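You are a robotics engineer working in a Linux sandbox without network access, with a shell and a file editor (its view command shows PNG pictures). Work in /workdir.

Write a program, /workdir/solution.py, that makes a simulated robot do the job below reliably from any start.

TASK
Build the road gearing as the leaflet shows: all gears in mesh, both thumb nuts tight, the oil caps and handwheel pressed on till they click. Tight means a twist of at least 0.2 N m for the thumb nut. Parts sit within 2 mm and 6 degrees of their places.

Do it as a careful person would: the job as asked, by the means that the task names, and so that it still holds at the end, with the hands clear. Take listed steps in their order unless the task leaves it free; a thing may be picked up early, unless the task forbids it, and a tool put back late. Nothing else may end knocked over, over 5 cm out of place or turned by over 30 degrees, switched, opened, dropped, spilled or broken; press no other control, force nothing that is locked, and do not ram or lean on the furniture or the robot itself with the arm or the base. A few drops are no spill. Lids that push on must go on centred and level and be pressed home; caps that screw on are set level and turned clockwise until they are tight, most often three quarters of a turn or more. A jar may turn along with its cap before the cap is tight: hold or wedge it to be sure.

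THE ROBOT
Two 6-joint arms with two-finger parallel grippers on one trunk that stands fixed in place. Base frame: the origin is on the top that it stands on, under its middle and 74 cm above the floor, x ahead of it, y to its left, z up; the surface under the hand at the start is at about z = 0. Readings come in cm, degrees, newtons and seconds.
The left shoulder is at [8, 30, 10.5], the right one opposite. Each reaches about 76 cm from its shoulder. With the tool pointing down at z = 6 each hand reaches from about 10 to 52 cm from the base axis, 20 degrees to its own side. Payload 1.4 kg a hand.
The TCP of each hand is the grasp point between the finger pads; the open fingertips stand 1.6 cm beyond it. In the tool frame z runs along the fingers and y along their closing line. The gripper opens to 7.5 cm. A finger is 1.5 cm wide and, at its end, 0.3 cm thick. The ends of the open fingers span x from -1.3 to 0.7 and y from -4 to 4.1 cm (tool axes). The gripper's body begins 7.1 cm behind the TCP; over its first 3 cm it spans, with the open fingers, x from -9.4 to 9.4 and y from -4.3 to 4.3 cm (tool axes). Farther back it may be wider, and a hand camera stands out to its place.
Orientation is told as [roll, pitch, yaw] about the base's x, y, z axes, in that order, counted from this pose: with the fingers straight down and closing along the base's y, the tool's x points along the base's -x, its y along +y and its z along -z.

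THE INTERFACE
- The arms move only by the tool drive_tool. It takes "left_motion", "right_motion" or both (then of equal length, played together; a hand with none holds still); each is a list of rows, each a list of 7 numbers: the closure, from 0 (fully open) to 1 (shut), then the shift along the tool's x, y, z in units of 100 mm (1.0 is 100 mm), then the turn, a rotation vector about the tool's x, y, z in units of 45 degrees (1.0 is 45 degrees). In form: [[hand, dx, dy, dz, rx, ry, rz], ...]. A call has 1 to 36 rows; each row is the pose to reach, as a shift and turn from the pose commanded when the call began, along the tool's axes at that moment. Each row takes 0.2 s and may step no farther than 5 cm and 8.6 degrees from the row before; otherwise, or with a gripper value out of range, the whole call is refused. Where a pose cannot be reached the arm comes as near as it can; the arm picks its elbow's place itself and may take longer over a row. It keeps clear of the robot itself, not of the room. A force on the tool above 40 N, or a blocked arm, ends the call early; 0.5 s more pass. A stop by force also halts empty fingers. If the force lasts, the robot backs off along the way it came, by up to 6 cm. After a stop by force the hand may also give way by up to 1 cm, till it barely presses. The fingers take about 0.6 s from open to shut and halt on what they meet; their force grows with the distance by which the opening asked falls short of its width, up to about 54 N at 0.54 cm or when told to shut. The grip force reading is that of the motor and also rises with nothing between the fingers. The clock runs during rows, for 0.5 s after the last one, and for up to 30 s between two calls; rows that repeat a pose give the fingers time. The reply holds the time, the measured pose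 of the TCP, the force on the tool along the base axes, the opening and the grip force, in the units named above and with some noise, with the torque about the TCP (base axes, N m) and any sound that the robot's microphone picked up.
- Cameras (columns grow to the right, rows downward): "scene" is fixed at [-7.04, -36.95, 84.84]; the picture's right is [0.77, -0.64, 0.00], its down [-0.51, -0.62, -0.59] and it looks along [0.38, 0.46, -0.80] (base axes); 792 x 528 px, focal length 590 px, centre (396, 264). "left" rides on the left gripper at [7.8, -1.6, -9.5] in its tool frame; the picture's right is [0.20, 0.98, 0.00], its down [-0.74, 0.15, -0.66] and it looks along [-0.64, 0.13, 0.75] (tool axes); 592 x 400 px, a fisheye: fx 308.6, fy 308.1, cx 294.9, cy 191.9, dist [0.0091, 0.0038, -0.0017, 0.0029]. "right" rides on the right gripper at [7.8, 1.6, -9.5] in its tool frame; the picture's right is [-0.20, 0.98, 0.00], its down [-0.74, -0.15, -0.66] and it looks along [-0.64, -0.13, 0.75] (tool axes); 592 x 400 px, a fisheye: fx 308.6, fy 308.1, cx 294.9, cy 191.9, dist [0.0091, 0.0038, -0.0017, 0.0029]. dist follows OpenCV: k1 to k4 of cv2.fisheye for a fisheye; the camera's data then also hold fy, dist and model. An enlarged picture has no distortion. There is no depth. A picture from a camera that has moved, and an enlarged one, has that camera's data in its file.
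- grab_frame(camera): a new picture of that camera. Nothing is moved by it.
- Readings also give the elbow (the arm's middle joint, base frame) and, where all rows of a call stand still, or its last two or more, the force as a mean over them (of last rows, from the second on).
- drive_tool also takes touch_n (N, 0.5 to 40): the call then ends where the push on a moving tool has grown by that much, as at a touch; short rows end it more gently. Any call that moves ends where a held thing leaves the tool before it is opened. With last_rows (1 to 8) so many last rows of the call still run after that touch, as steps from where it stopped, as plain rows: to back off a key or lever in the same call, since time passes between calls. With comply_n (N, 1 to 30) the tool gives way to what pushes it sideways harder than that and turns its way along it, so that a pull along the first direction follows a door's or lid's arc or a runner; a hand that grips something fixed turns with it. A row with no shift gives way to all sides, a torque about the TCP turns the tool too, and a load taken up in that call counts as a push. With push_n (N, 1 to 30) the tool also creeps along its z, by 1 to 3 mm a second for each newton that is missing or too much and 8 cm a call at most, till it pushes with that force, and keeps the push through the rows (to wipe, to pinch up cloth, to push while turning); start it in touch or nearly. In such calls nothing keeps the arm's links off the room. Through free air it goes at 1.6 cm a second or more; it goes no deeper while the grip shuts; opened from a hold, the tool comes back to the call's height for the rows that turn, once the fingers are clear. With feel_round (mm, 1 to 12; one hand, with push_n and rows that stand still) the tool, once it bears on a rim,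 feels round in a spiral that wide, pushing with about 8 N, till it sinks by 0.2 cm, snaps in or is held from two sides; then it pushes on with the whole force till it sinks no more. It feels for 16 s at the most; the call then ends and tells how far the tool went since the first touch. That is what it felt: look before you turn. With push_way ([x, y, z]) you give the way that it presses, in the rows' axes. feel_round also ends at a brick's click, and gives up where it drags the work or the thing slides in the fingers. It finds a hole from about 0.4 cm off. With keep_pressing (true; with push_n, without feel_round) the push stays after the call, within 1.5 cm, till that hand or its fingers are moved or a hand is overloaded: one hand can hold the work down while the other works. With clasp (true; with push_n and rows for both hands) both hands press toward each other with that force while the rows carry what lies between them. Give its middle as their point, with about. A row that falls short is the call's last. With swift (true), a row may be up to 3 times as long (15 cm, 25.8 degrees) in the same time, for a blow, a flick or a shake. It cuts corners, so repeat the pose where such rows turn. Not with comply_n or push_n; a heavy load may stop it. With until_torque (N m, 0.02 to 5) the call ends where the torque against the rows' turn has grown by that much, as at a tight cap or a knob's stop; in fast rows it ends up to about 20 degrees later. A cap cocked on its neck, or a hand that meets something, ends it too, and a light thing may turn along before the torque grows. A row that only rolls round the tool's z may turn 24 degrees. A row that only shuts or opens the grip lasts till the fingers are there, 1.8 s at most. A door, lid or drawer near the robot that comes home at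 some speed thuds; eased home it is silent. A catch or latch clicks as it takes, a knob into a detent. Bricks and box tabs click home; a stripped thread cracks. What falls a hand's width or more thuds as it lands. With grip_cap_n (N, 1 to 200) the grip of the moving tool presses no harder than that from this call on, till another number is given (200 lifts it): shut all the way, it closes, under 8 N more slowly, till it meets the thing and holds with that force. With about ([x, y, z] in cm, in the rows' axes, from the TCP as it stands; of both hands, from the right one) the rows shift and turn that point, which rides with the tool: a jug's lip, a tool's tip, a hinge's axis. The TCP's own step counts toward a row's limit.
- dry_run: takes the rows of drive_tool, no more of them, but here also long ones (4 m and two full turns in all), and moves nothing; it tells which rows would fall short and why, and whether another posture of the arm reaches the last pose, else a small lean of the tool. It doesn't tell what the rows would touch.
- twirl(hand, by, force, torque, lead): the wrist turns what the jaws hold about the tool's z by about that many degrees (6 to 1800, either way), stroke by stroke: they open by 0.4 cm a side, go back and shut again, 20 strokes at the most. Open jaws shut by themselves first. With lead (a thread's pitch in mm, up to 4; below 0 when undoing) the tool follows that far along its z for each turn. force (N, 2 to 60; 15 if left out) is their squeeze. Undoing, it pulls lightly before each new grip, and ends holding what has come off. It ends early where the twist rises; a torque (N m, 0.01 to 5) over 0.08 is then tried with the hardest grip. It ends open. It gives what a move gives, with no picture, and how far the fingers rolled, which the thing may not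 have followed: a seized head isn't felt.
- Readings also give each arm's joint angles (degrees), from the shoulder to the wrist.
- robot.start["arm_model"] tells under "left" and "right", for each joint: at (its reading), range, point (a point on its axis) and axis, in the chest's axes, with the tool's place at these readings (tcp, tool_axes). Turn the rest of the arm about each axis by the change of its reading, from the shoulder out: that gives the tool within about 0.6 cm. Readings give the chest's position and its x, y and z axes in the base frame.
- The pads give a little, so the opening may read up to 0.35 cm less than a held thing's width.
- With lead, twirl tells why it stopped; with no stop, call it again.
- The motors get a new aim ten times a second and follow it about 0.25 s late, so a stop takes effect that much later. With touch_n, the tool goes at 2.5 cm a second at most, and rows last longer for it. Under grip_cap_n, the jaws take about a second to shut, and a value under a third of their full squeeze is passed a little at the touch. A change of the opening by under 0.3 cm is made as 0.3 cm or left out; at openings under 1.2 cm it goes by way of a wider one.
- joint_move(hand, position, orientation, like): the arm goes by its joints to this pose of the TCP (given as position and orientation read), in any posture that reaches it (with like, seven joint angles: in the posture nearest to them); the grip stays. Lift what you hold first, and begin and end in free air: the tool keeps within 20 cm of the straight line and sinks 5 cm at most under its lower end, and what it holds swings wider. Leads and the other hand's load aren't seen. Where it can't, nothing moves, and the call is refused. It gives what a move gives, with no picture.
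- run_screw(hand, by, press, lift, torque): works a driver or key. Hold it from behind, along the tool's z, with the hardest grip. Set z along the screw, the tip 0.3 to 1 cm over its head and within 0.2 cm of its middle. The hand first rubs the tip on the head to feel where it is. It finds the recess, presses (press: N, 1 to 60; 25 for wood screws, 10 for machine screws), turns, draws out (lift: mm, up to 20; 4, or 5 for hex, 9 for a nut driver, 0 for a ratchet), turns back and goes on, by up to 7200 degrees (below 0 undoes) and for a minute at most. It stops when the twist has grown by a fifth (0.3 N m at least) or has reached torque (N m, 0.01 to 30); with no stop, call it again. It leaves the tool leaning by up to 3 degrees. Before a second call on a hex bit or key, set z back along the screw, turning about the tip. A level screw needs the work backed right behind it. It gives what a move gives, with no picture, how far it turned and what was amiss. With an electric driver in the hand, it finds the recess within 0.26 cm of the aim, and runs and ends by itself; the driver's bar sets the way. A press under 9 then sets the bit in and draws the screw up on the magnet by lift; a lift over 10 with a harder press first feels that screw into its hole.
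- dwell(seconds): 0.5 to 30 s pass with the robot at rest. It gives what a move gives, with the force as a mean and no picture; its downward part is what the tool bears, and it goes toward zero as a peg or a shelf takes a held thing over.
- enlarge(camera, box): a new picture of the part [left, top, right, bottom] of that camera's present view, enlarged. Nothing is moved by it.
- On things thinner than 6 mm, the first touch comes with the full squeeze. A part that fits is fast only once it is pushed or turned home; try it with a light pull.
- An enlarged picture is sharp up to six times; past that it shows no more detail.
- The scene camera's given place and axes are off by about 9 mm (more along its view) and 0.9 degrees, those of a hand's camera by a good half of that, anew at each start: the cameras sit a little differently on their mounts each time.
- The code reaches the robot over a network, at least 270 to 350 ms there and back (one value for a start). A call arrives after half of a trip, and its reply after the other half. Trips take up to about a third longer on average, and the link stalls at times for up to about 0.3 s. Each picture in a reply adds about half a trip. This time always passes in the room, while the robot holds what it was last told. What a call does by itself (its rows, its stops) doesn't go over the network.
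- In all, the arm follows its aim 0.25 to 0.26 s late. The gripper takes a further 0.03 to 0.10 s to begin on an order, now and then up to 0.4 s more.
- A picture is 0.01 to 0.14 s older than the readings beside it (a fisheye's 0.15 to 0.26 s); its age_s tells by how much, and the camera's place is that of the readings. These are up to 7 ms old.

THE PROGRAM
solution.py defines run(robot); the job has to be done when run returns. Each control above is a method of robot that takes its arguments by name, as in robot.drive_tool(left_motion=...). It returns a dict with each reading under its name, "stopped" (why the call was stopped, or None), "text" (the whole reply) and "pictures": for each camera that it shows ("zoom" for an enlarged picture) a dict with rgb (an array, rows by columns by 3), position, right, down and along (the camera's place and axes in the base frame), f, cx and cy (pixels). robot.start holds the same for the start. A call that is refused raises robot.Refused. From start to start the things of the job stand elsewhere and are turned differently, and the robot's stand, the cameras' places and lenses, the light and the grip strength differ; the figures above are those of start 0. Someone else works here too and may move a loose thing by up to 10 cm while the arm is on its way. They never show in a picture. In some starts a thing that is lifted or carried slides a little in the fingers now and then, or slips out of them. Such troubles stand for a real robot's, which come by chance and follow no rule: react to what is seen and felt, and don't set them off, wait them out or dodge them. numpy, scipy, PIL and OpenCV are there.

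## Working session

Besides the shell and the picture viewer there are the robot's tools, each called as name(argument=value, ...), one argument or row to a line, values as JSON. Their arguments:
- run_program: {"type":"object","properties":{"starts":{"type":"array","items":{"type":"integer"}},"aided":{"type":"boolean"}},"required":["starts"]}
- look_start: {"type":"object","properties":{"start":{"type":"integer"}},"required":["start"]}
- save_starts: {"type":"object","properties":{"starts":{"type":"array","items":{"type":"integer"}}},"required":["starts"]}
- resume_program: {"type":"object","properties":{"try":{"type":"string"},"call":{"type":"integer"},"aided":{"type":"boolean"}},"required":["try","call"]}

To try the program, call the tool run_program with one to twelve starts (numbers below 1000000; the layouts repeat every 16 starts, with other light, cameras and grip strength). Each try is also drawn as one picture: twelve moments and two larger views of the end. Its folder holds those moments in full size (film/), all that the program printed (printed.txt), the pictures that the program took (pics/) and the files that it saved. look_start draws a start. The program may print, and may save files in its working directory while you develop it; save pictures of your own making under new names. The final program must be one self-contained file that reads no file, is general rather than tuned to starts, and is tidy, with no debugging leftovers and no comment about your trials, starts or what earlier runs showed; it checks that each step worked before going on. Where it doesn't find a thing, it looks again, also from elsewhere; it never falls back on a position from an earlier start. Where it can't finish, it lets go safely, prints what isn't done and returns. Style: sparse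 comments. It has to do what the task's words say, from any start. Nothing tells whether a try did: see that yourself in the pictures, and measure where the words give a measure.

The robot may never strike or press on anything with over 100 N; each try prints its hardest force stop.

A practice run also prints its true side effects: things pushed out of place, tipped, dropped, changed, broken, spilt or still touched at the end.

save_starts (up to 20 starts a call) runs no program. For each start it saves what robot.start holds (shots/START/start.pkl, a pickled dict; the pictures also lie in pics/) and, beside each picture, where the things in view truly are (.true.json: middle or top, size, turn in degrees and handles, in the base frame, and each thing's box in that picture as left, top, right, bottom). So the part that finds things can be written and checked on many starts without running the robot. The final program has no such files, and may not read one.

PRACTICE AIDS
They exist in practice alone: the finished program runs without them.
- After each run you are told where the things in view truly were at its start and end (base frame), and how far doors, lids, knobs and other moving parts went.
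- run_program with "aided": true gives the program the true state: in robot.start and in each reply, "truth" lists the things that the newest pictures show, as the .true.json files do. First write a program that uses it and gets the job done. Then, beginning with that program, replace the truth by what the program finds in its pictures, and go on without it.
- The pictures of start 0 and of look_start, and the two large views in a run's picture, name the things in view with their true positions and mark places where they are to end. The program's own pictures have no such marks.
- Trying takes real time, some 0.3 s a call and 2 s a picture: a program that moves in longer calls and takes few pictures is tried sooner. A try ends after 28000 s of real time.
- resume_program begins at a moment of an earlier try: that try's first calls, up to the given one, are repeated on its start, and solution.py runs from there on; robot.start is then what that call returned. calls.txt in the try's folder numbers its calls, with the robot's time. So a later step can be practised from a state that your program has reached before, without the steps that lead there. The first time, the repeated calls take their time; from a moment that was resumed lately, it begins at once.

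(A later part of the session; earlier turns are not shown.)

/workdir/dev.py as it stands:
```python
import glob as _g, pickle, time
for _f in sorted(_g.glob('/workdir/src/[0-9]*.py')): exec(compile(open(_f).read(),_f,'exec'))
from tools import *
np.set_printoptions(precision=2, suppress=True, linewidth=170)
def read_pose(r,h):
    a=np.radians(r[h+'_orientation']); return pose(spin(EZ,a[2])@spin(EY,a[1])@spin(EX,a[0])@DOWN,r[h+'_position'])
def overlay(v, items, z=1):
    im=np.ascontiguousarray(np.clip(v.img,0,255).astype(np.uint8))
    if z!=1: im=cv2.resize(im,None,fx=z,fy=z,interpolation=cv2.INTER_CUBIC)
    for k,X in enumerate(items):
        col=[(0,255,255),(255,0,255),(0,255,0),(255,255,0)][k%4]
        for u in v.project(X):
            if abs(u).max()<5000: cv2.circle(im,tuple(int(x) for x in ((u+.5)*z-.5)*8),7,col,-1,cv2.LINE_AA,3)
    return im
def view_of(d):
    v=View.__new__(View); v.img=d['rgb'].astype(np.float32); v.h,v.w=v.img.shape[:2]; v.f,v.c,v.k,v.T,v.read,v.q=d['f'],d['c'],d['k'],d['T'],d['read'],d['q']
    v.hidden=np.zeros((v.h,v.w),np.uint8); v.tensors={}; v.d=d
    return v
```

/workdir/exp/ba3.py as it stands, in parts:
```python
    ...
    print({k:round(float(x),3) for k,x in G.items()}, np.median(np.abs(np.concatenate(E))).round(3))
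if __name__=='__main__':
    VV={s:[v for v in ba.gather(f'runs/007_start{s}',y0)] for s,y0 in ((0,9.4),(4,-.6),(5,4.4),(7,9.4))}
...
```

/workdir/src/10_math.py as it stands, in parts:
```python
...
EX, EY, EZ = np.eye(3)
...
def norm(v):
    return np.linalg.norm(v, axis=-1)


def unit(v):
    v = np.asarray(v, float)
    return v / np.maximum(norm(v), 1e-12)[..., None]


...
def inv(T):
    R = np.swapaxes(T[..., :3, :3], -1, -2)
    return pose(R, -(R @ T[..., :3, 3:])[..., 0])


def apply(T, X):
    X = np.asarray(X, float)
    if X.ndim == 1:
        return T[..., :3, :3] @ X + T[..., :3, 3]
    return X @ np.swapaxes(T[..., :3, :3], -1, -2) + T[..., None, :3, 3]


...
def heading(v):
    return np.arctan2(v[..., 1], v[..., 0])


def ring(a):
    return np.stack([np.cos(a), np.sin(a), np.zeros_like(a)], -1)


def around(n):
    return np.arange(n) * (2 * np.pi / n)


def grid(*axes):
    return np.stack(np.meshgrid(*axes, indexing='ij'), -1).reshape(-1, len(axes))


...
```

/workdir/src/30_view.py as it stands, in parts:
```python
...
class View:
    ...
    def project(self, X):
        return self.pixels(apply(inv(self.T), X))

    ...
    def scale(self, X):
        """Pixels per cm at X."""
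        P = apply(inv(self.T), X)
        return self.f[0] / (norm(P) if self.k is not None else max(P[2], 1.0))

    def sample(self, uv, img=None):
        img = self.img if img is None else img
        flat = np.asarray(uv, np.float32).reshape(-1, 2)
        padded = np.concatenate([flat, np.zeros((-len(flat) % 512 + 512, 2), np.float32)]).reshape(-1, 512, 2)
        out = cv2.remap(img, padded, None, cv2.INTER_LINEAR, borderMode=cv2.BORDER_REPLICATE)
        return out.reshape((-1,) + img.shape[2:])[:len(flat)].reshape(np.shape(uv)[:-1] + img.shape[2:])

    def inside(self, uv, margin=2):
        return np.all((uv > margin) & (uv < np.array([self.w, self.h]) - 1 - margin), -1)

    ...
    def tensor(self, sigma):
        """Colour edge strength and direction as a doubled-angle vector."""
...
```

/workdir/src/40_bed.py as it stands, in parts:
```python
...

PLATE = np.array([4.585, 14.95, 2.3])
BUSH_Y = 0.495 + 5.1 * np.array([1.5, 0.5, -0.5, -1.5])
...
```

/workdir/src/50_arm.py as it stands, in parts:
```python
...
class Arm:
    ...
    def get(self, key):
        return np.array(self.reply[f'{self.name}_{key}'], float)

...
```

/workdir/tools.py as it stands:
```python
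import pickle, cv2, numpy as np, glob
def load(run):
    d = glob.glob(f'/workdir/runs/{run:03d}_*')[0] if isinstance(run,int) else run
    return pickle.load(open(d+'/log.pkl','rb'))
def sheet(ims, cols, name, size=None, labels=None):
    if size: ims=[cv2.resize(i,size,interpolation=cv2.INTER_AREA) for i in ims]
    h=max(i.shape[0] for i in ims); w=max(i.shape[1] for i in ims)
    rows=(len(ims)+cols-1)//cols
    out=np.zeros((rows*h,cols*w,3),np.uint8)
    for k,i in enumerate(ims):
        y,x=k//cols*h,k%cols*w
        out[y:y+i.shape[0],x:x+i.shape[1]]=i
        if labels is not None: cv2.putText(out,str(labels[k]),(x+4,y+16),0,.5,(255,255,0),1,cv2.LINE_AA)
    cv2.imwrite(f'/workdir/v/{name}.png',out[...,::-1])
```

View /workdir/start0/pics/000_scene.png

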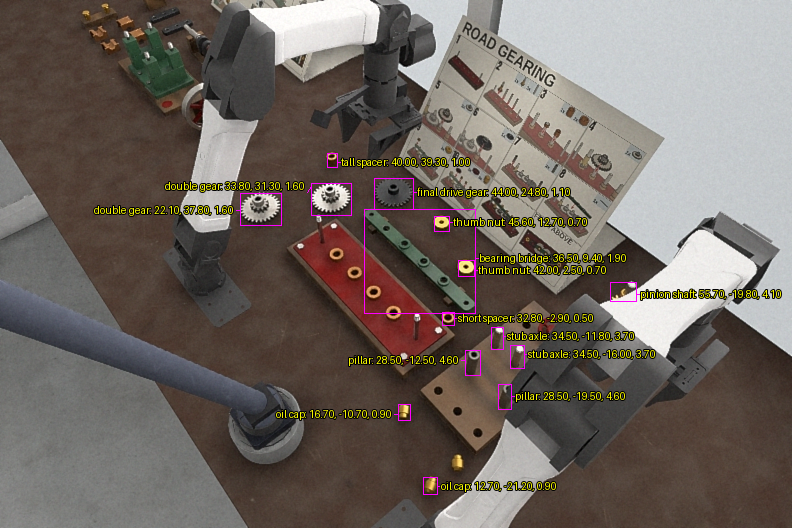

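```bash
cd /workdir && cat runs/008_start0/log.txt | head -40; ls runs/008_start0 runs/008_start0/film; cat > exp/a1.py <<'E'
from dev import *
for s in (0,3,8):
    L=load(f'/workdir/runs/008_start{s}')
    print(s,len(L),[ (d['tag'] if isinstance(d['tag'],str) else np.round(d['tag'][1],0).tolist()) for d in L][:200])
E
./py exp/a1.py | cut -c1-1500; python3 -c "
import json;d=json.load(open('/workdir/shots/0/pics/000_scene.true.json')) if 0 else None" ; ls shots/0 shots/0/pics
```

```text
left True [-0.41, 0.33, -0.17, -0.51, -1.14, -1.35] [-0.26, 0.21, 0.89, 2.67, 1.56, -4.04] [-0.05, -0.05, 0.03] [0.09, -0.49, -0.06]
left True [0.35, -0.02, 0.21, -0.63, 0.59, 1.37] [-0.14, -0.18, 0.16, 2.08, 1.29, -1.44] [-0.15, 0.04, 0.08] [0.53, -0.2, -0.04]
left True [-0.04, -0.13, -0.03, 0.37, -0.22, -0.02] [-0.33, 0.24, 0.43, 2.47, 1.24, -2.87] [0.15, 0.06, 0.0] [0.47, -0.53, -0.07]
left True [-0.01, -0.1, -0.01, 0.13, -0.05, 0.16] [-0.29, 0.11, 0.4, 2.38, 1.36, -2.71] [0.3, -0.03, -0.05] [0.64, -0.59, -0.1]
left True [-0.02, -0.05, 0.01, 0.05, 0.35, -0.05] [-0.45, 0.02, 0.4, 2.45, 1.47, -2.52] [0.4, -0.38, -0.03] [0.95, -0.31, -0.09]
left True [-0.08, -0.01, -0.05, -0.16, -0.17, 0.18] [-0.5, 0.01, 0.28, 2.56, 1.41, -2.51] [0.39, -0.37, 0.02] [0.98, -0.31, -0.09]
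left True [-0.12, -0.01, -0.06, 0.14, -0.33, -0.18] [-0.62, 0.08, -0.49, 3.25, 1.37, -2.35] [0.37, -0.41, -0.29] [1.15, -0.31, -0.67]
left True [-0.01, -0.09, -0.01, 0.13, -0.04, 0.04] [-0.61, 0.06, -0.5, 3.27, 1.35, -2.37] [0.38, -0.42, -0.31] [1.17, -0.32, -0.7]
left True [-0.0, -0.08, 0.07, 0.21, 0.39, -0.03] [-0.62, 0.06, -0.51, 3.3, 1.38, -2.35] [0.39, -0.46, -0.32] [1.21, -0.3, -0.72]
left True [-0.06, -0.06, -0.11, 0.01, -0.02, 0.12] [-0.63, 0.06, -0.51, 3.31, 1.37, -2.35] [0.39, -0.47, -0.34] [1.23, -0.3, -0.73]
left True [0.02, 0.04, 0.07, -0.26, -0.02, -0.06] [-0.65, 0.05, -0.51, 3.34, 1.38, -2.33] [0.39, -0.46, -0.35] [1.24, -0.3, -0.75]
left True [0.01, -0.02, 0.07, 0.17, 0.25, -0.13] [-0.63, 0.06, -0.53, 3.35, 1.39, -2.33] [0.39, -0.47, -0.32] [1.24, -0.3, -0.73]
left True [0.05, 0.03, -0.06, 0.09, 0.18, 0.13] [-0.62, 0.03, -0.42, 3.25, 1.36, -2.36] [0.4, -0.46, -0.36] [1.24, -0.31, -0.72]
left True [0.01, 0.0, 0.03, -0.23, 0.06, 0.03] [-0.62, 0.03, -0.41, 3.24, 1.37, -2.35] [0.4, -0.46, -0.36] [1.23, -0.31, -0.72]
right True [0.03, -0.35, -0.68, 0.03, 0.33, -0.34] [-0.0, 0.31, 0.5, -1.39, -0.53, -0.52] [0.02, 0.08, 0.16] [0.03, 0.69, -0.88]
right True [-0.1, -0.01, 0.02, 0.28, 0.25, 0.21] [-0.07, 0.12, 0.29, -1.53, -0.03, -0.04] [-0.46, -0.19, 0.09] [-0.49, 0.06, -0.86]
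right True [-0.12, 0.01, 0.01, 0.33, 0.24, -0.2] [-0.38, 0.2, -0.19, -1.42, 0.04, 0.36] [-0.48, -0.22, 0.31] [-0.8, 0.0, -0.79]
right True [-0.02, -0.02, -0.04, 0.23, 0.06, 0.07] [-0.47, 0.34, -0.26, -1.54, -0.01, 0.43] [-0.49, -0.23, 0.32] [-0.89, -0.06, -0.76]
right True [-0.09, 0.07, -0.05, 0.08, -0.04, -0.12] [-0.5, 0.34, -0.21, -1.59, 0.02, 0.48] [-0.5, -0.21, 0.3] [-0.9, -0.04, -0.74]
right True [-0.11, 0.08, -0.04, 0.08, -0.18, -0.2] [-0.42, 0.31, -0.4, -1.35, 0.05, 0.42] [-0.52, -0.16, 0.28] [-0.8, -0.0, -0.83]
right True [0.08, -0.01, 0.0, 0.23, -0.09, -0.04] [-0.44, 0.29, -0.24, -1.48, 0.01, 0.44] [-0.51, -0.19, 0.28] [-0.84, 0.0, -0.77]
right True [0.09, -0.03, 0.06, 0.13, -0.31, 0.2] [-0.39, 0.34, -0.26, -1.5, -0.09, 0.39] [-0.5, -0.21, 0.32] [-0.88, -0.02, -0.73]
right True [-0.01, 0.12, -0.06, 0.12, 0.07, -0.03] [-0.39, 0.34, -0.28, -1.46, -0.1, 0.39] [-0.5, -0.2, 0.32] [-0.88, -0.01, -0.74]
right True [-0.04, 0.12, -0.01, 0.03, -0.02, -0.02] [-0.29, 0.25, -0.34, -1.31, -0.1, 0.31] [-0.51, -0.19, 0.27] [-0.81, 0.03, -0.84]
right True [0.08, -0.03, 0.04, 0.04, -0.26, 0.19] [-0.28, 0.27, -0.33, -1.33, -0.16, 0.28] [-0.5, -0.2, 0.29] [-0.83, 0.03, -0.82]
right True [-0.05, 0.08, -0.08, 0.09, -0.09, -0.07] [-0.28, 0.25, -0.32, -1.33, -0.15, 0.29] [-0.5, -0.19, 0.28] [-0.83, 0.04, -0.83]
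right True [0.08, -0.01, 0.03, 0.08, -0.05, -0.04] [-0.29, 0.23, -0.27, -1.35, -0.16, 0.29] [-0.5, -0.2, 0.26] [-0.83, 0.05, -0.84]
right True [-0.05, 0.07, -0.06, -0.05, -0.08, -0.16] [-0.27, 0.23, -0.37, -1.25, -0.15, 0.29] [-0.51, -0.19, 0.26] [-0.82, 0.05, -0.88]
skip 2
runs/008_start0:
calls.txt
film
film.png
log.pkl
log.txt
pics
printed.txt
solution.py

runs/008_start0/film:
00_0s.png
01_12s.png
02_37s.png
03_48s.png
04_70s.png
05_83s.png
06_104s.png
07_124s.png
08_147s.png
09_168s.png
10_201s.png
11_215s.png
0 113 ['full', 'full', 'full', 'full', 'full', [0.0, -13.0, 8.0], [0, 3, 3], [7.0, -12.0, 0.0], [0.0, 13.0, 8.0], 'full', [0.0, 13.0, 8.0], [8.0, 22.0, 2.0], 'full', [0.0, 13.0, 8.0], [0, 3, 3], [8.0, 22.0, 2.0], 'full', [8.0, 22.0, 2.0], [0.0, 13.0, 8.0], [0, 3, 3], [-3.0, 28.0, 2.0], 'full', [0, 3, 3], [3.0, -29.0, 5.0], [0.0, -13.0, 8.0], [-9.0, -20.0, 1.0], 'full', [8.0, 22.0, 2.0], [0.0, 13.0, 8.0], 'full', [0, 3, 3], 'full', [0, 3, 3], [0.0, -13.0, 8.0], [0.0, 13.0, 8.0], 'full', [0, 3, 3], [0.0, -13.0, 8.0], [3.0, -22.0, 5.0], 'full', [0, 3, 3], [0.0, 13.0, 8.0], 'fingers', 'fingerz', 'fingers', 'fingerz', 'fingers', 'fingerz', 'fingers', 'fingerz', 'fingers', 'fingerz', 'full', 'full', 'full', 'full', 'full', [0.0, -13.0, 8.0], 'full', [9.0, -21.0, 4.0], [0.0, -13.0, 8.0], [17.0, -26.0, 3.0], [7.0, -12.0, 0.0], 'full', [0.0, -13.0, 8.0], [7.0, -12.0, 0.0], [9.0, -21.0, 4.0], [3.0, -22.0, 5.0], 'full', [3.0, -22.0, 5.0], [0, 3, 3], [0.0, -13.0, 8.0], 'full', [9.0, -21.0, 4.0], [0.0, -13.0, 8.0], 'full', [16.0, -7.0, 1.0], [11, 0, 2], [0, 3, 3], [11, -9, 2], 'full', [0.0, -13.0, 8.0], [0, 3, 3], [3.0, -22.0, 5.0], 'full', [3.0, -22.0, 5.0], [9.0, -25.0, 4.0], [0.0, -13.0, 8.0], [9.0, -21.0, 4.0], 'full', [3.0, -22.0, 5.0], [9.0, -21.0, 4.0], [9.0, -25.0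, 4.0], [0.0, -13.0, 8.0], 'full', [9.0, -21.0, 4.0], [0, 3, 3], [0.0, -13.0, 8.0], [11, -9, 2], 'fingers', 'fingerz', 'fingers', 'fingerz', 'fingers', 'fingerz', 'fingers', 'fingerz', 'fingers', 'fingerz', 'side', 'sidez
3 116 ['full', 'full', 'full', 'full', 'full', [0.0, -13.0, 8.0], [0, 3, 3], [0.0, 13.0, 8.0], 'full', [-1.0, 21.0, 1.0], [0.0, 13.0, 8.0], [0, 3, 3], 'full', [0.0, 13.0, 8.0], [16.0, 25.0, 2.0], 'full', [9.0, -25.0, 4.0], [3.0, -29.0, 5.0], [0, 3, 3], [3.0, -22.0, 5.0], 'full', [11, 0, 2], [0, 3, 3], [11, 9, 2], [0.0, -13.0, 8.0], 'full', [11, 0, 2], [0.0, -13.0, 8.0], [0, 3, 3], [11, 9, 2], 'full', [0.0, 13.0, 8.0], 'full', [-10.0, 12.0, 1.0], [11, 0, 2], [-11.0, 30.0, 2.0], [0, 3, 3], 'full', [0.0, -13.0, 8.0], [0, 3, 3], [3.0, -22.0, 5.0], [-10.0, 12.0, 1.0], 'full', [0, 3, 3], [3.0, -22.0, 5.0], [-17.0, 2.0, 0.0], [0.0, -13.0, 8.0], 'fingers', 'fingerz', 'fingers', 'fingerz', 'fingers', 'fingerz', 'fingers', 'fingerz', 'fingers', 'fingerz', 'full', 'full', 'full', 'full', 'full', [0, 3, 3], 'full', [0.0, -13.0, 8.0], [0, 3, 3], [3.0, -22.0, 5.0], 'full', [9.0, -21.0, 4.0], [3.0, -22.0, 5.0], [0.0, -13.0, 8.0], [9.0, -25.0, 4.0], 'full', [9.0, -21.0, 4.0], [9.0, -25.0, 4.0], [17.0, -26.0, 3.0], [11, -9, 2], 'full', [-10.0, 12.0, 1.0], [0, 3, 3], [0.0, -13.0, 8.0], 'full', [0, 3, 3], [-14.0, -11.0, 1.0], 'full', [11, 0, 2], [11, -9, 2], [0.0, -13.0, 8.0], [9.0, -21.0, 4.0], 'full', [3.0, -22.0, 5.0], [0.0, -13.0, 8.0], [0, 3, 3], 'full', [3.0, -22.0, 5.0], [-10.0, 12.0, 1.0], [0, 3, 3], [0.0, -13.0, 8.0], 'full', [0, 3, 3], [-10.0, 12.0, 1.0], [0.0, 13.0, 8.0], 'fingers', 'fingerz', 'fingers', 'fingerz', 'fingers', 'fingerz', 'fingers', 'fingerz', 'fingers', 'fingerz', 'si
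8 109 ['full', 'full', 'full', 'full', 'full', [0.0, -13.0, 8.0], [0, 3, 3], [0.0, 13.0, 8.0], 'full', [0.0, 13.0, 8.0], [1.0, 26.0, 1.0], [11, 9, 2], [0, 3, 3], 'full', [0, 3, 3], [-16.0, -6.0, 4.0], [0.0, 13.0, 8.0], 'full', [0, 3, 3], [0.0, 13.0, 8.0], 'full', [2.0, 21.0, 1.0], [1.0, 26.0, 1.0], [0.0, 13.0, 8.0], [0, 3, 3], 'full', [11, -9, 2], [0, 3, 3], [11, 0, 2], 'full', [0, 3, 3], [0.0, 13.0, 8.0], 'full', [0, 3, 3], 'full', [0, 3, 3], [3.0, -22.0, 5.0], [0.0, -13.0, 8.0], [0.0, 13.0, 8.0], 'full', [0.0, -13.0, 8.0], [0.0, 13.0, 8.0], [0, 3, 3], 'fingers', 'fingerz', 'fingers', 'fingerz', 'fingers', 'fingerz', 'fingers', 'fingerz', 'fingers', 'fingerz', 'full', 'full', 'full', 'full', 'full', [0.0, -13.0, 8.0], [9.0, -21.0, 4.0], [8.0, -18.0, 1.0], 'full', [-16.0, -6.0, 4.0], [9.0, -21.0, 4.0], [11, -9, 2], [8.0, -18.0, 1.0], 'full', [9.0, -21.0, 4.0], [0.0, -13.0, 8.0], [9.0, -25.0, 4.0], [-16.0, -6.0, 4.0], 'full', [-16.0, -6.0, 4.0], 'full', [3.0, -22.0, 5.0], [0.0, -13.0, 8.0], 'full', [0, 3, 3], [0.0, 13.0, 8.0], [0.0, -13.0, 8.0], 'full', [11, 0, 2], [0, 3, 3], [11, -9, 2], 'full', [0.0, -13.0, 8.0], [0, 3, 3], [3.0, -22.0, 5.0], 'full', [0.0, -13.0, 8.0], [11, -9, 2], 'full', [3.0, -22.0, 5.0], [0.0, -13.0, 8.0], [3.0, -29.0, 5.0], 'fingers', 'fingerz', 'fingers', 'fingerz', 'fingers', 'fingerz', 'fingers', 'fingerz', 'fingers', 'fingerz', 'side', 'sidez', 'side', 'sidez']
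shots/0:
pics
start.pkl

shots/0/pics:
000_left.json
000_left.png
000_left.true.json
000_right.json
000_right.png
000_right.true.json
000_scene.json
000_scene.png
000_scene.true.json
```

```bash
cd /workdir && cat > exp/a2.py <<'E'
from dev import *
ims=[];labs=[]
for s in (0,3,8):
    L=load(f'/workdir/runs/008_start{s}')
    for i,d in enumerate(L):
        if not isinstance(d['tag'],str):
            ims.append(d['rgb']); labs.append(f"{s}:{i} {np.round(d['tag'][1]).astype(int).tolist()}")
print(len(ims))
for k in range(0,len(ims),70):
    sheet(ims[k:k+70],10,f'z{k//70}',(170,170),labs[k:k+70])
E
./py exp/a2.py; cat shots/0/pics/000_scene.true.json | head -60
```

```text
182
{"time_s": 0.0, "things": [{"name": "stub axle", "centre": [34.5, -11.8, 3.7], "size": [1.2, 1.2, 6.5], "yaw": -90.0, "tilt": 0, "foot_top_z": [0.4, 6.9], "box": [491, 327, 503, 349]}, {"name": "stub axle", "centre": [34.5, -16.0, 3.7], "size": [1.2, 1.2, 6.5], "yaw": -90.0, "tilt": 0, "foot_top_z": [0.4, 6.9], "box": [510, 345, 524, 368]}, {"name": "stub axle", "centre": [34.5, -20.2, 3.7], "size": [1.2, 1.2, 6.5], "yaw": -90.0, "tilt": 0, "foot_top_z": [0.4, 6.9]}, {"name": "pinion shaft", "centre": [55.7, -19.8, 4.1], "size": [3.5, 3.5, 8.1], "yaw": 64.0, "tilt": 0, "foot_top_z": [0.0, 8.1], "box": [610, 282, 636, 301]}, {"name": "short spacer", "centre": [32.8, -2.9, 0.5], "size": [2.0, 2.0, 1.0], "yaw": 36.0, "tilt": 0, "foot_top_z": [0.0, 1.0], "box": [442, 312, 454, 325]}, {"name": "tall spacer", "centre": [40.0, 39.3, 1.0], "size": [2.0, 2.0, 2.0], "yaw": -167.0, "tilt": 0, "foot_top_z": [0.0, 2.0], "box": [327, 153, 337, 167]}, {"name": "double gear", "centre": [22.1, 37.8, 1.6], "size": [7.5, 7.5, 3.1], "yaw": 169.0, "tilt": 0, "foot_top_z": [0.0, 3.1], "box": [240, 193, 281, 225]}, {"name":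 "double gear", "centre": [33.8, 31.3, 1.6], "size": [7.5, 7.5, 3.1], "yaw": -95.0, "tilt": 0, "foot_top_z": [0.0, 3.1], "box": [311, 183, 351, 215]}, {"name": "final drive gear", "centre": [44.0, 24.8, 1.1], "size": [7.5, 7.5, 2.1], "yaw": -85.0, "tilt": 0, "foot_top_z": [0.0, 2.1], "box": [374, 178, 413, 209]}, {"name": "bearing bridge", "centre": [36.5, 9.4, 1.9], "size": [27.8, 2.4, 1.4], "yaw": -90.0, "tilt": 0, "foot_top_z": [1.2, 2.6], "box": [364, 209, 475, 313]}, {"name": "pillar", "centre": [28.5, -12.5, 4.6], "size": [1.6, 1.6, 5.2], "yaw": -90.0, "tilt": 0, "foot_top_z": [2.0, 7.2], "box": [465, 350, 480, 375]}, {"name": "pillar", "centre": [28.5, -19.5, 4.6], "size": [1.6, 1.6, 5.2], "yaw": -90.0, "tilt": 0, "foot_top_z": [2.0, 7.2], "box": [498, 384, 511, 409]}, {"name": "thumb nut", "centre": [45.6, 12.7, 0.7], "size": [2.8, 2.8, 1.4], "yaw": 88.0, "tilt": 0, "foot_top_z": [0.0, 1.4], "box": [434, 216, 449, 231]}, {"name": "thumb nut", "centre": [42.0, 2.5, 0.7], "size": [2.8, 2.8, 1.4], "yaw": -104.0, "tilt": 0, "foot_top_z": [0.0, 1.4], "box": [458, 260, 474, 276]}, {"name": "oil cap", "centre": [16.7, -10.7, 0.9], "size": [1.7, 1.7, 2.2], "yaw": -137.0, "tilt": 90, "foot_top_z": [0.0, 1.7], "box": [398, 404, 410, 420]}, {"name": "oil cap", "centre": [12.7, -21.2, 0.9], "size": [1.7, 1.7, 2.2], "yaw": 28.0, "tilt": 90, "foot_top_z": [0.0, 1.7], "box": [423, 477, 437, 494]}]}
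```

View /workdir/v/z0.png

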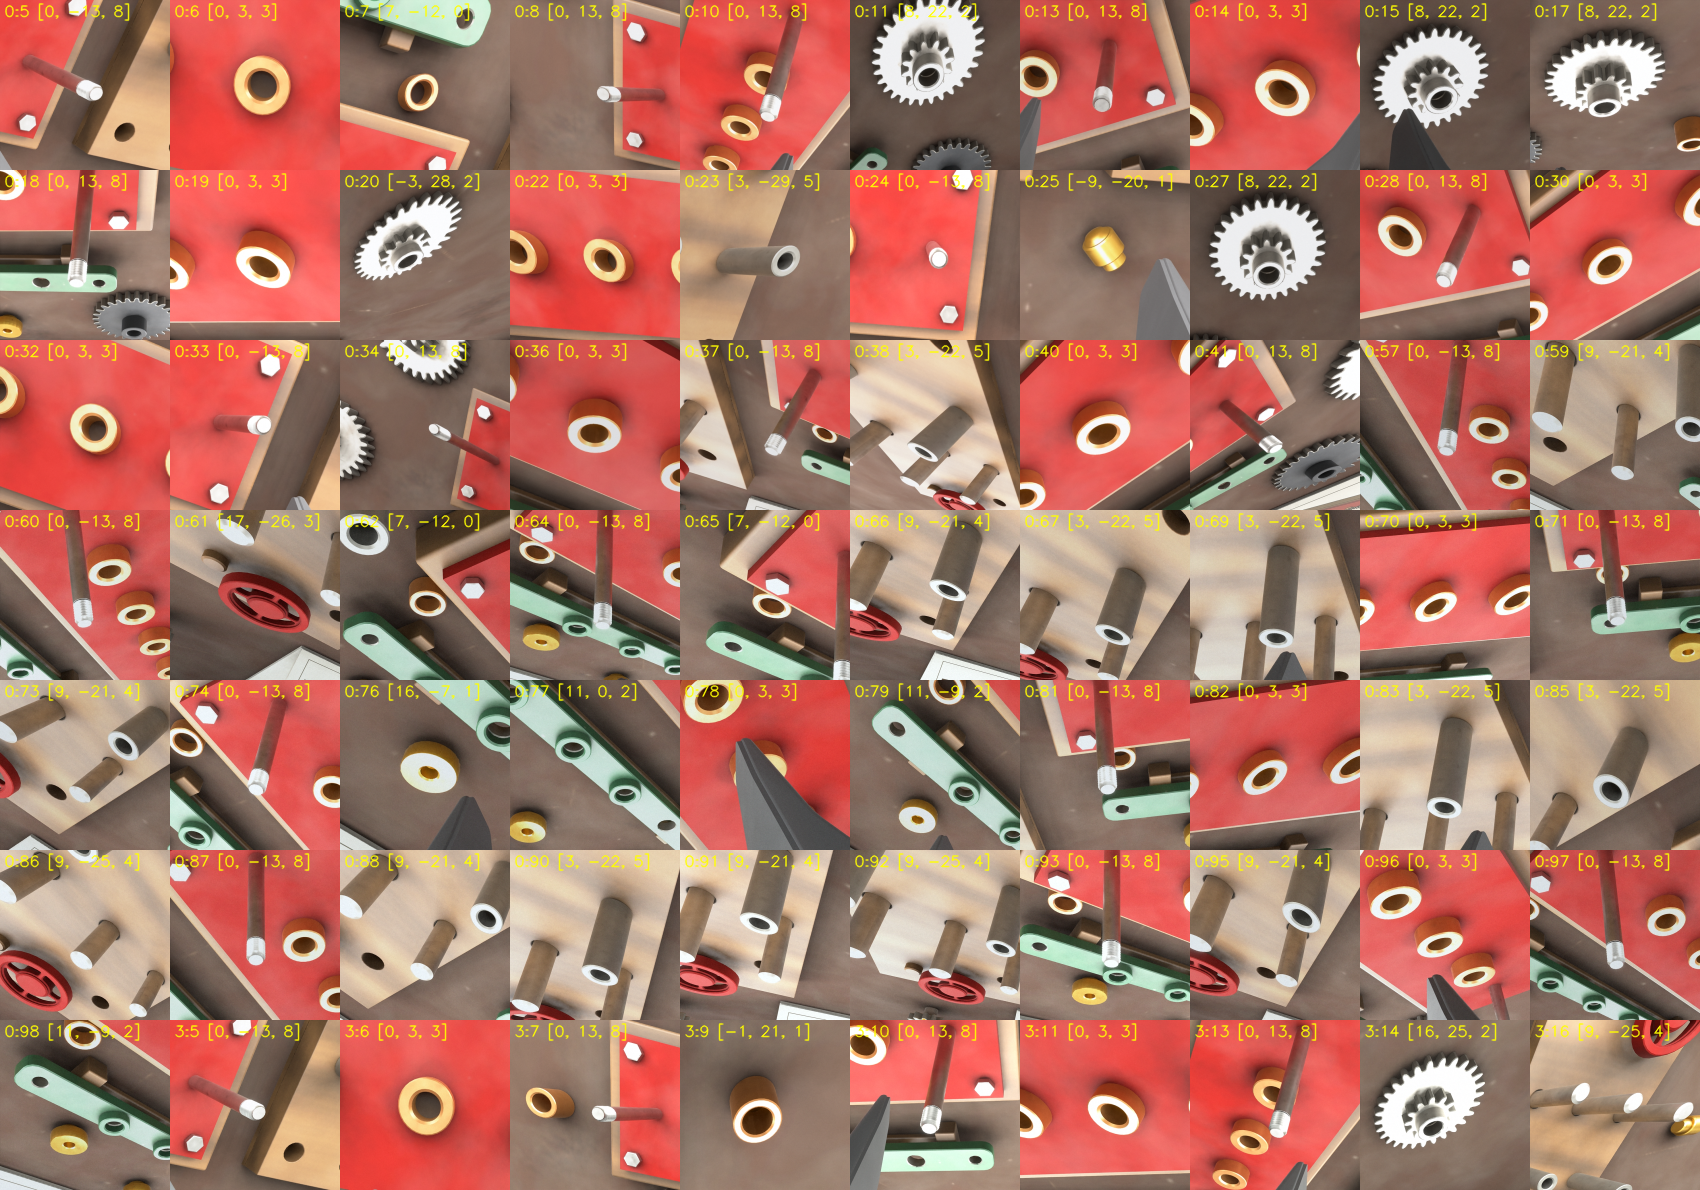

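View /workdir/v/z1.png

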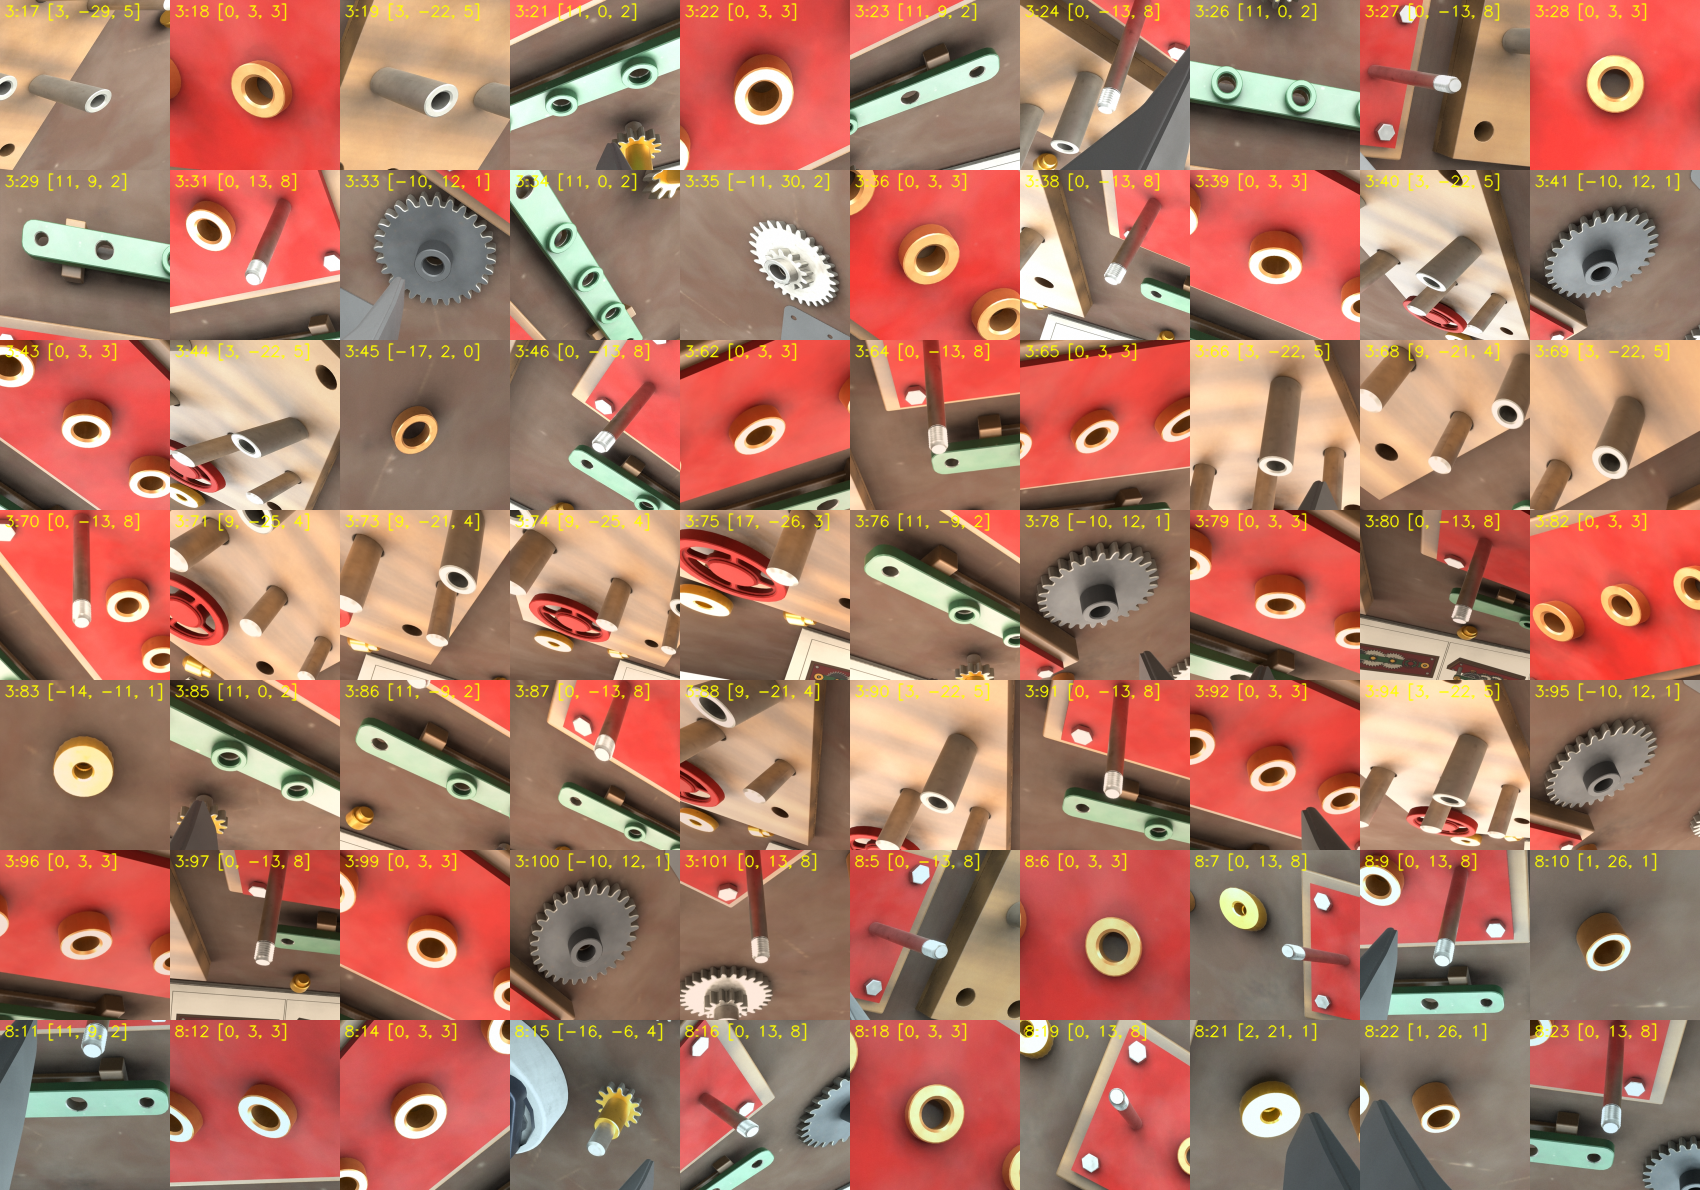

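View /workdir/v/z2.png

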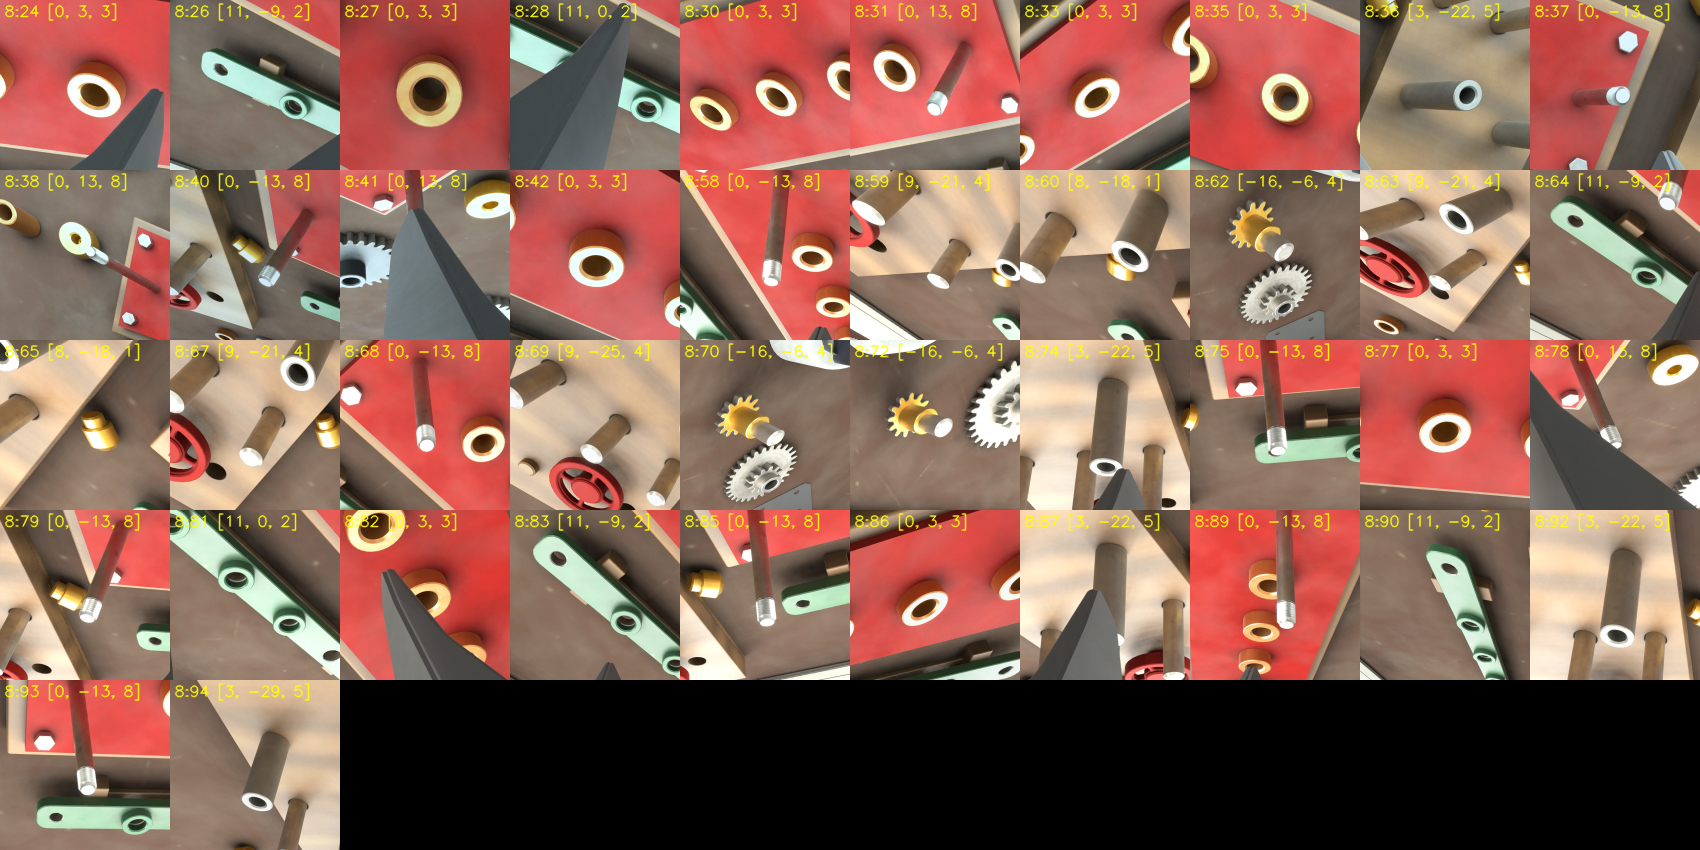

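```bash
cd /workdir && cat > exp/prof.py <<'E'
from dev import *
import json
from scipy.optimize import minimize
RUN={s:load(f'/workdir/runs/008_start{s}') for s in (0,3,8)}
def truth(s):
    T={}
    for c in ('scene','left','right'):
        for t in json.load(open(f'/workdir/shots/{s}/pics/000_{c}.true.json'))['things']: T[(t['name'],tuple(t['centre']))]=t
    return list(T.values())
def views(s,p,minscale=25,margin=30):
    out=[]
    for d in RUN[s]:
        if isinstance(d['tag'],str): continue
        v=d.setdefault('v',view_of(d))
        P=apply(inv(v.T),np.array(p,float))
        if P[2]>1 and v.inside(v.project(np.array(p,float)),margin) and v.scale(np.array(p,float))>minscale: out.append(v)
    return out
def score(vs,c,rz,sigma=1.0,n=48):
    a=around(n); tot=0
    for v in vs:
        X=np.array([c[0],c[1],0])+rz[:,:1,None]*ring(a)+rz[:,1:,None]*EZ
        uv=v.project(X); t=unit(v.project(X+0.01*ring(a+np.pi/2))-uv)
        dd=np.stack([t[...,1]**2-t[...,0]**2,-2*t[...,0]*t[...,1]],-1)
        tot=tot+((v.sample(uv,v.tensor(sigma))*dd).sum(-1)*v.inside(uv)).mean(1)
    return tot/len(vs)
def fitc(vs,c,r,z):
    p=np.array([c[0],c[1],r,z])
    for sg,st in ((5,.15),(2.5,.06),(1.3,.03)):
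        p=minimize(lambda p:-score(vs,p[:2],p[None,2:],sg)[0],p,method='Nelder-Mead',options=dict(initial_simplex=p+np.vstack([np.zeros(4),np.eye(4)*st]),xatol=2e-3,fatol=1e-4)).x
    return p,score(vs,p[:2],p[None,2:],1.3)[0]
def rzmap(vs,c,rmax,z0,z1,res=0.02,zoom=3):
    r=np.arange(0.1,rmax,res); z=np.arange(z1,z0,-res)
    m=score(vs,c,grid(z,r)[:,::-1].copy(),1.0,36).reshape(len(z),len(r))
    pk=(m==cv2.dilate(m,np.ones((7,5))))&(m>0.2)
    pks=sorted([(round(float(m[i,j]),2),round(float(r[j]),2),round(float(z[i]),2)) for i,j in zip(*np.nonzero(pk))],reverse=True)[:10]
    im=cv2.applyColorMap(cv2.resize(np.clip(m/.7*255,0,255).astype(np.uint8),None,fx=zoom,fy=zoom),cv2.COLORMAP_INFERNO)[...,::-1].copy()
    for zz in np.arange(np.ceil(z0*2)/2,z1,.5): y=int((z1-zz)/res*zoom); cv2.line(im,(0,y),(6,y),(0,255,0)); cv2.putText(im,f'{zz:.1f}',(7,y+4),0,.35,(0,255,0))
    for rr in np.arange(.5,rmax,.5): x=int((rr-.1)/res*zoom); cv2.line(im,(x,0),(x,8),(0,255,0))
    return im,pks
if __name__=='__main__':
    for s in (0,3,8):
        print('start',s)
        for name,c,r,z in [('stud+',[0,12.7],.35,10),('stud-',[0,-12.7],.35,10),('bush2',[0,3.045],1.18,3.29)]:
            vs=views(s,[*c,z]); p,sc=fitc(vs,c,r,z); print(name,len(vs),np.round(p,3).tolist(),round(sc,2))
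        for t in truth(s):
            c=np.add(t['centre'],[-25.5,-9.4,0]); top=t['foot_top_z'][1]
            r={'stub axle':.5,'pillar':.8,'short spacer':1,'tall spacer':1,'thumb nut':1.35,'double gear':.9,'final drive gear':.9,'pinion shaft':.5}.get(t['name'])
            if r is None: continue
            vs=views(s,[c[0],c[1],top],15)
            if len(vs)<2: continue
            p,sc=fitc(vs,c,r,top); print(t['name'],len(vs),'d',np.round(p[:2]-c[:2],2).tolist(),'r',round(p[2],3),'dz',round(p[3]-top,2),round(sc,2),np.round(p,2).tolist())
E
time ./py exp/prof.py
```

```text
start 0
stud+ 7 [0.276, 12.904, 0.332, 9.927] 0.1
stud- 13 [-0.016, -12.542, 0.319, 9.673] 0.16
bush2 14 [-0.008, 3.048, 1.193, 3.298] 0.82
stub axle 7 d [0.29, 0.08] r -0.037 dz 0.54 0.22 [9.29, -21.12, -0.04, 7.44]
stub axle 4 d [0.14, 0.49] r 0.0 dz -0.01 0.29 [9.14, -24.91, 0.0, 6.89]
short spacer 11 d [-0.03, 0.12] r 0.816 dz -0.3 0.64 [7.27, -12.18, 0.82, 0.7]
double gear 4 d [-0.01, -0.19] r 0.624 dz -0.3 0.92 [8.29, 21.71, 0.62, 2.8]
pillar 13 d [-0.01, -0.05] r 0.792 dz -0.33 0.8 [2.99, -21.95, 0.79, 6.87]
thumb nut 6 d [-0.2, -0.16] r 1.35 dz -0.16 0.8 [16.3, -7.06, 1.35, 1.24]
start 3
stud+ 5 [0.252, 12.7, 0.266, 9.945] 0.15
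stud- 12 [0.177, -12.967, 0.359, 10.043] 0.11
bush2 16 [-0.008, 3.044, 1.19, 3.293] 0.86
stub axle 6 d [-0.09, -0.05] r 0.59 dz -0.43 0.63 [8.91, -21.25, 0.59, 6.47]
stub axle 6 d [-0.09, -0.03] r 0.597 dz -0.42 0.69 [8.91, -25.43, 0.6, 6.48]
tall spacer 2 d [0.01, -0.15] r 0.994 dz -0.33 0.89 [-1.19, 20.55, 0.99, 1.67]
final drive gear 5 d [0.22, -0.17] r 0.82 dz -0.4 0.51 [-9.48, 11.43, 0.82, 1.7]
pillar 11 d [0.02, -0.05] r 0.432 dz -0.36 0.76 [3.02, -21.95, 0.43, 6.84]
thumb nut 3 d [0.11, -0.04] r 1.344 dz -0.38 0.77 [24.31, -29.94, 1.34, 1.02]
start 8
stud+ 10 [0.475, 12.914, 0.21, 9.853] 0.13
stud- 11 [0.005, -12.374, 0.277, 9.668] 0.17
bush2 14 [-0.015, 3.052, 1.189, 3.299] 0.82
stub axle 3 d [-0.02, -0.05] r 0.599 dz -0.43 0.84 [8.98, -21.25, 0.6, 6.47]
stub axle 2 d [-0.03, -0.06] r 0.6 dz -0.4 0.9 [8.97, -25.46, 0.6, 6.5]
pinion shaft 4 d [0.06, -0.08] r 0.597 dz -0.43 0.81 [-16.44, -5.78, 0.6, 7.67]
tall spacer 2 d [0.08, -0.11] r 0.996 dz -0.36 0.88 [1.48, 25.99, 1.0, 1.64]
double gear 2 d [0.49, -1.46] r 0.577 dz 0.99 0.92 [-17.21, 3.04, 0.58, 4.09]
final drive gear 2 d [0.14, 0.21] r 0.853 dz -0.37 0.39 [13.44, 20.31, 0.85, 1.73]
pillar 8 d [0.01, -0.04] r 0.792 dz -0.33 0.7 [3.01, -21.94, 0.79, 6.87]
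thumb nut 5 d [-0.01, -0.16] r 1.352 dz -0.21 0.84 [1.69, 20.74, 1.35, 1.19]
real	0m25.075s
user	0m22.225s
sys	0m2.622s
```

```bash
cd /workdir && sed -i 's/PLATE = np.array(\[4.585, 14.95, 2.3\])/PLATE = np.array([4.585, 14.95, 2.7])/' src/40_bed.py && sed -i "s|^def truth(s):|for _L in RUN.values():\n    for _d in _L:\n        for _k in ('T','tool','other'):\n            if _k in _d: _d[_k]=shifted(_d[_k],[0,0,.4])\ndef truth(s):|" exp/prof.py && cat > exp/a3.py <<'E'
from prof import *
def board(v,c,z0,z1,w,res=0.0125):
    c=np.array([c[0],c[1],0.]); d=unit((c-v.T[:3,3])*[1,1,0]); side=np.cross(d,EZ)
    u=np.arange(-w,w,res); z=np.arange(z1,z0,-res); g=grid(z,u)
    im=np.clip(v.sample(v.project(c+g[:,1:]*side+g[:,:1]*EZ)),0,255).reshape(len(z),len(u),3).astype(np.uint8)
    for zz in np.arange(np.ceil(z0*2)/2,z1,.5):
        y=int((z1-zz)/res); cv2.line(im,(0,y),(10,y),(0,255,255)); cv2.line(im,(int(w/res)-3,y),(int(w/res)+3,y),(0,255,255)); cv2.putText(im,f'{zz:.1f}',(11,y+4),0,.35,(0,255,255))
    for uu in np.arange(-int(w*2)/2,w,.5): x=int((uu+w)/res); cv2.line(im,(x,0),(x,8),(0,255,255))
    el=np.degrees(np.arctan2(v.T[2,3]-(z0+z1)/2,norm((c-v.T[:3,3])[:2])))
    cv2.putText(im,f'el{el:.0f} az{np.degrees(heading(d)):.0f}',(4,im.shape[0]-5),0,.4,(255,255,0))
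    return im
def elev(v,p): return np.degrees(np.arctan2(v.T[2,3]-p[2],norm((np.array(p)-v.T[:3,3])[:2])))
if __name__=='__main__':
    ims=[]
    for c in ([0,12.7],[0,-12.7]):
        vs=sorted(sum([views(s,[*c,9.5]) for s in (0,3,8)],[]),key=lambda v:elev(v,[*c,9.5]))
        ims+=[board(v,c,7.5,11.5,1.2) for v in vs[::len(vs)//8][:8]]
    sheet(ims,8,'a')
E
./py exp/a3.py
```

```text
(no output)
```

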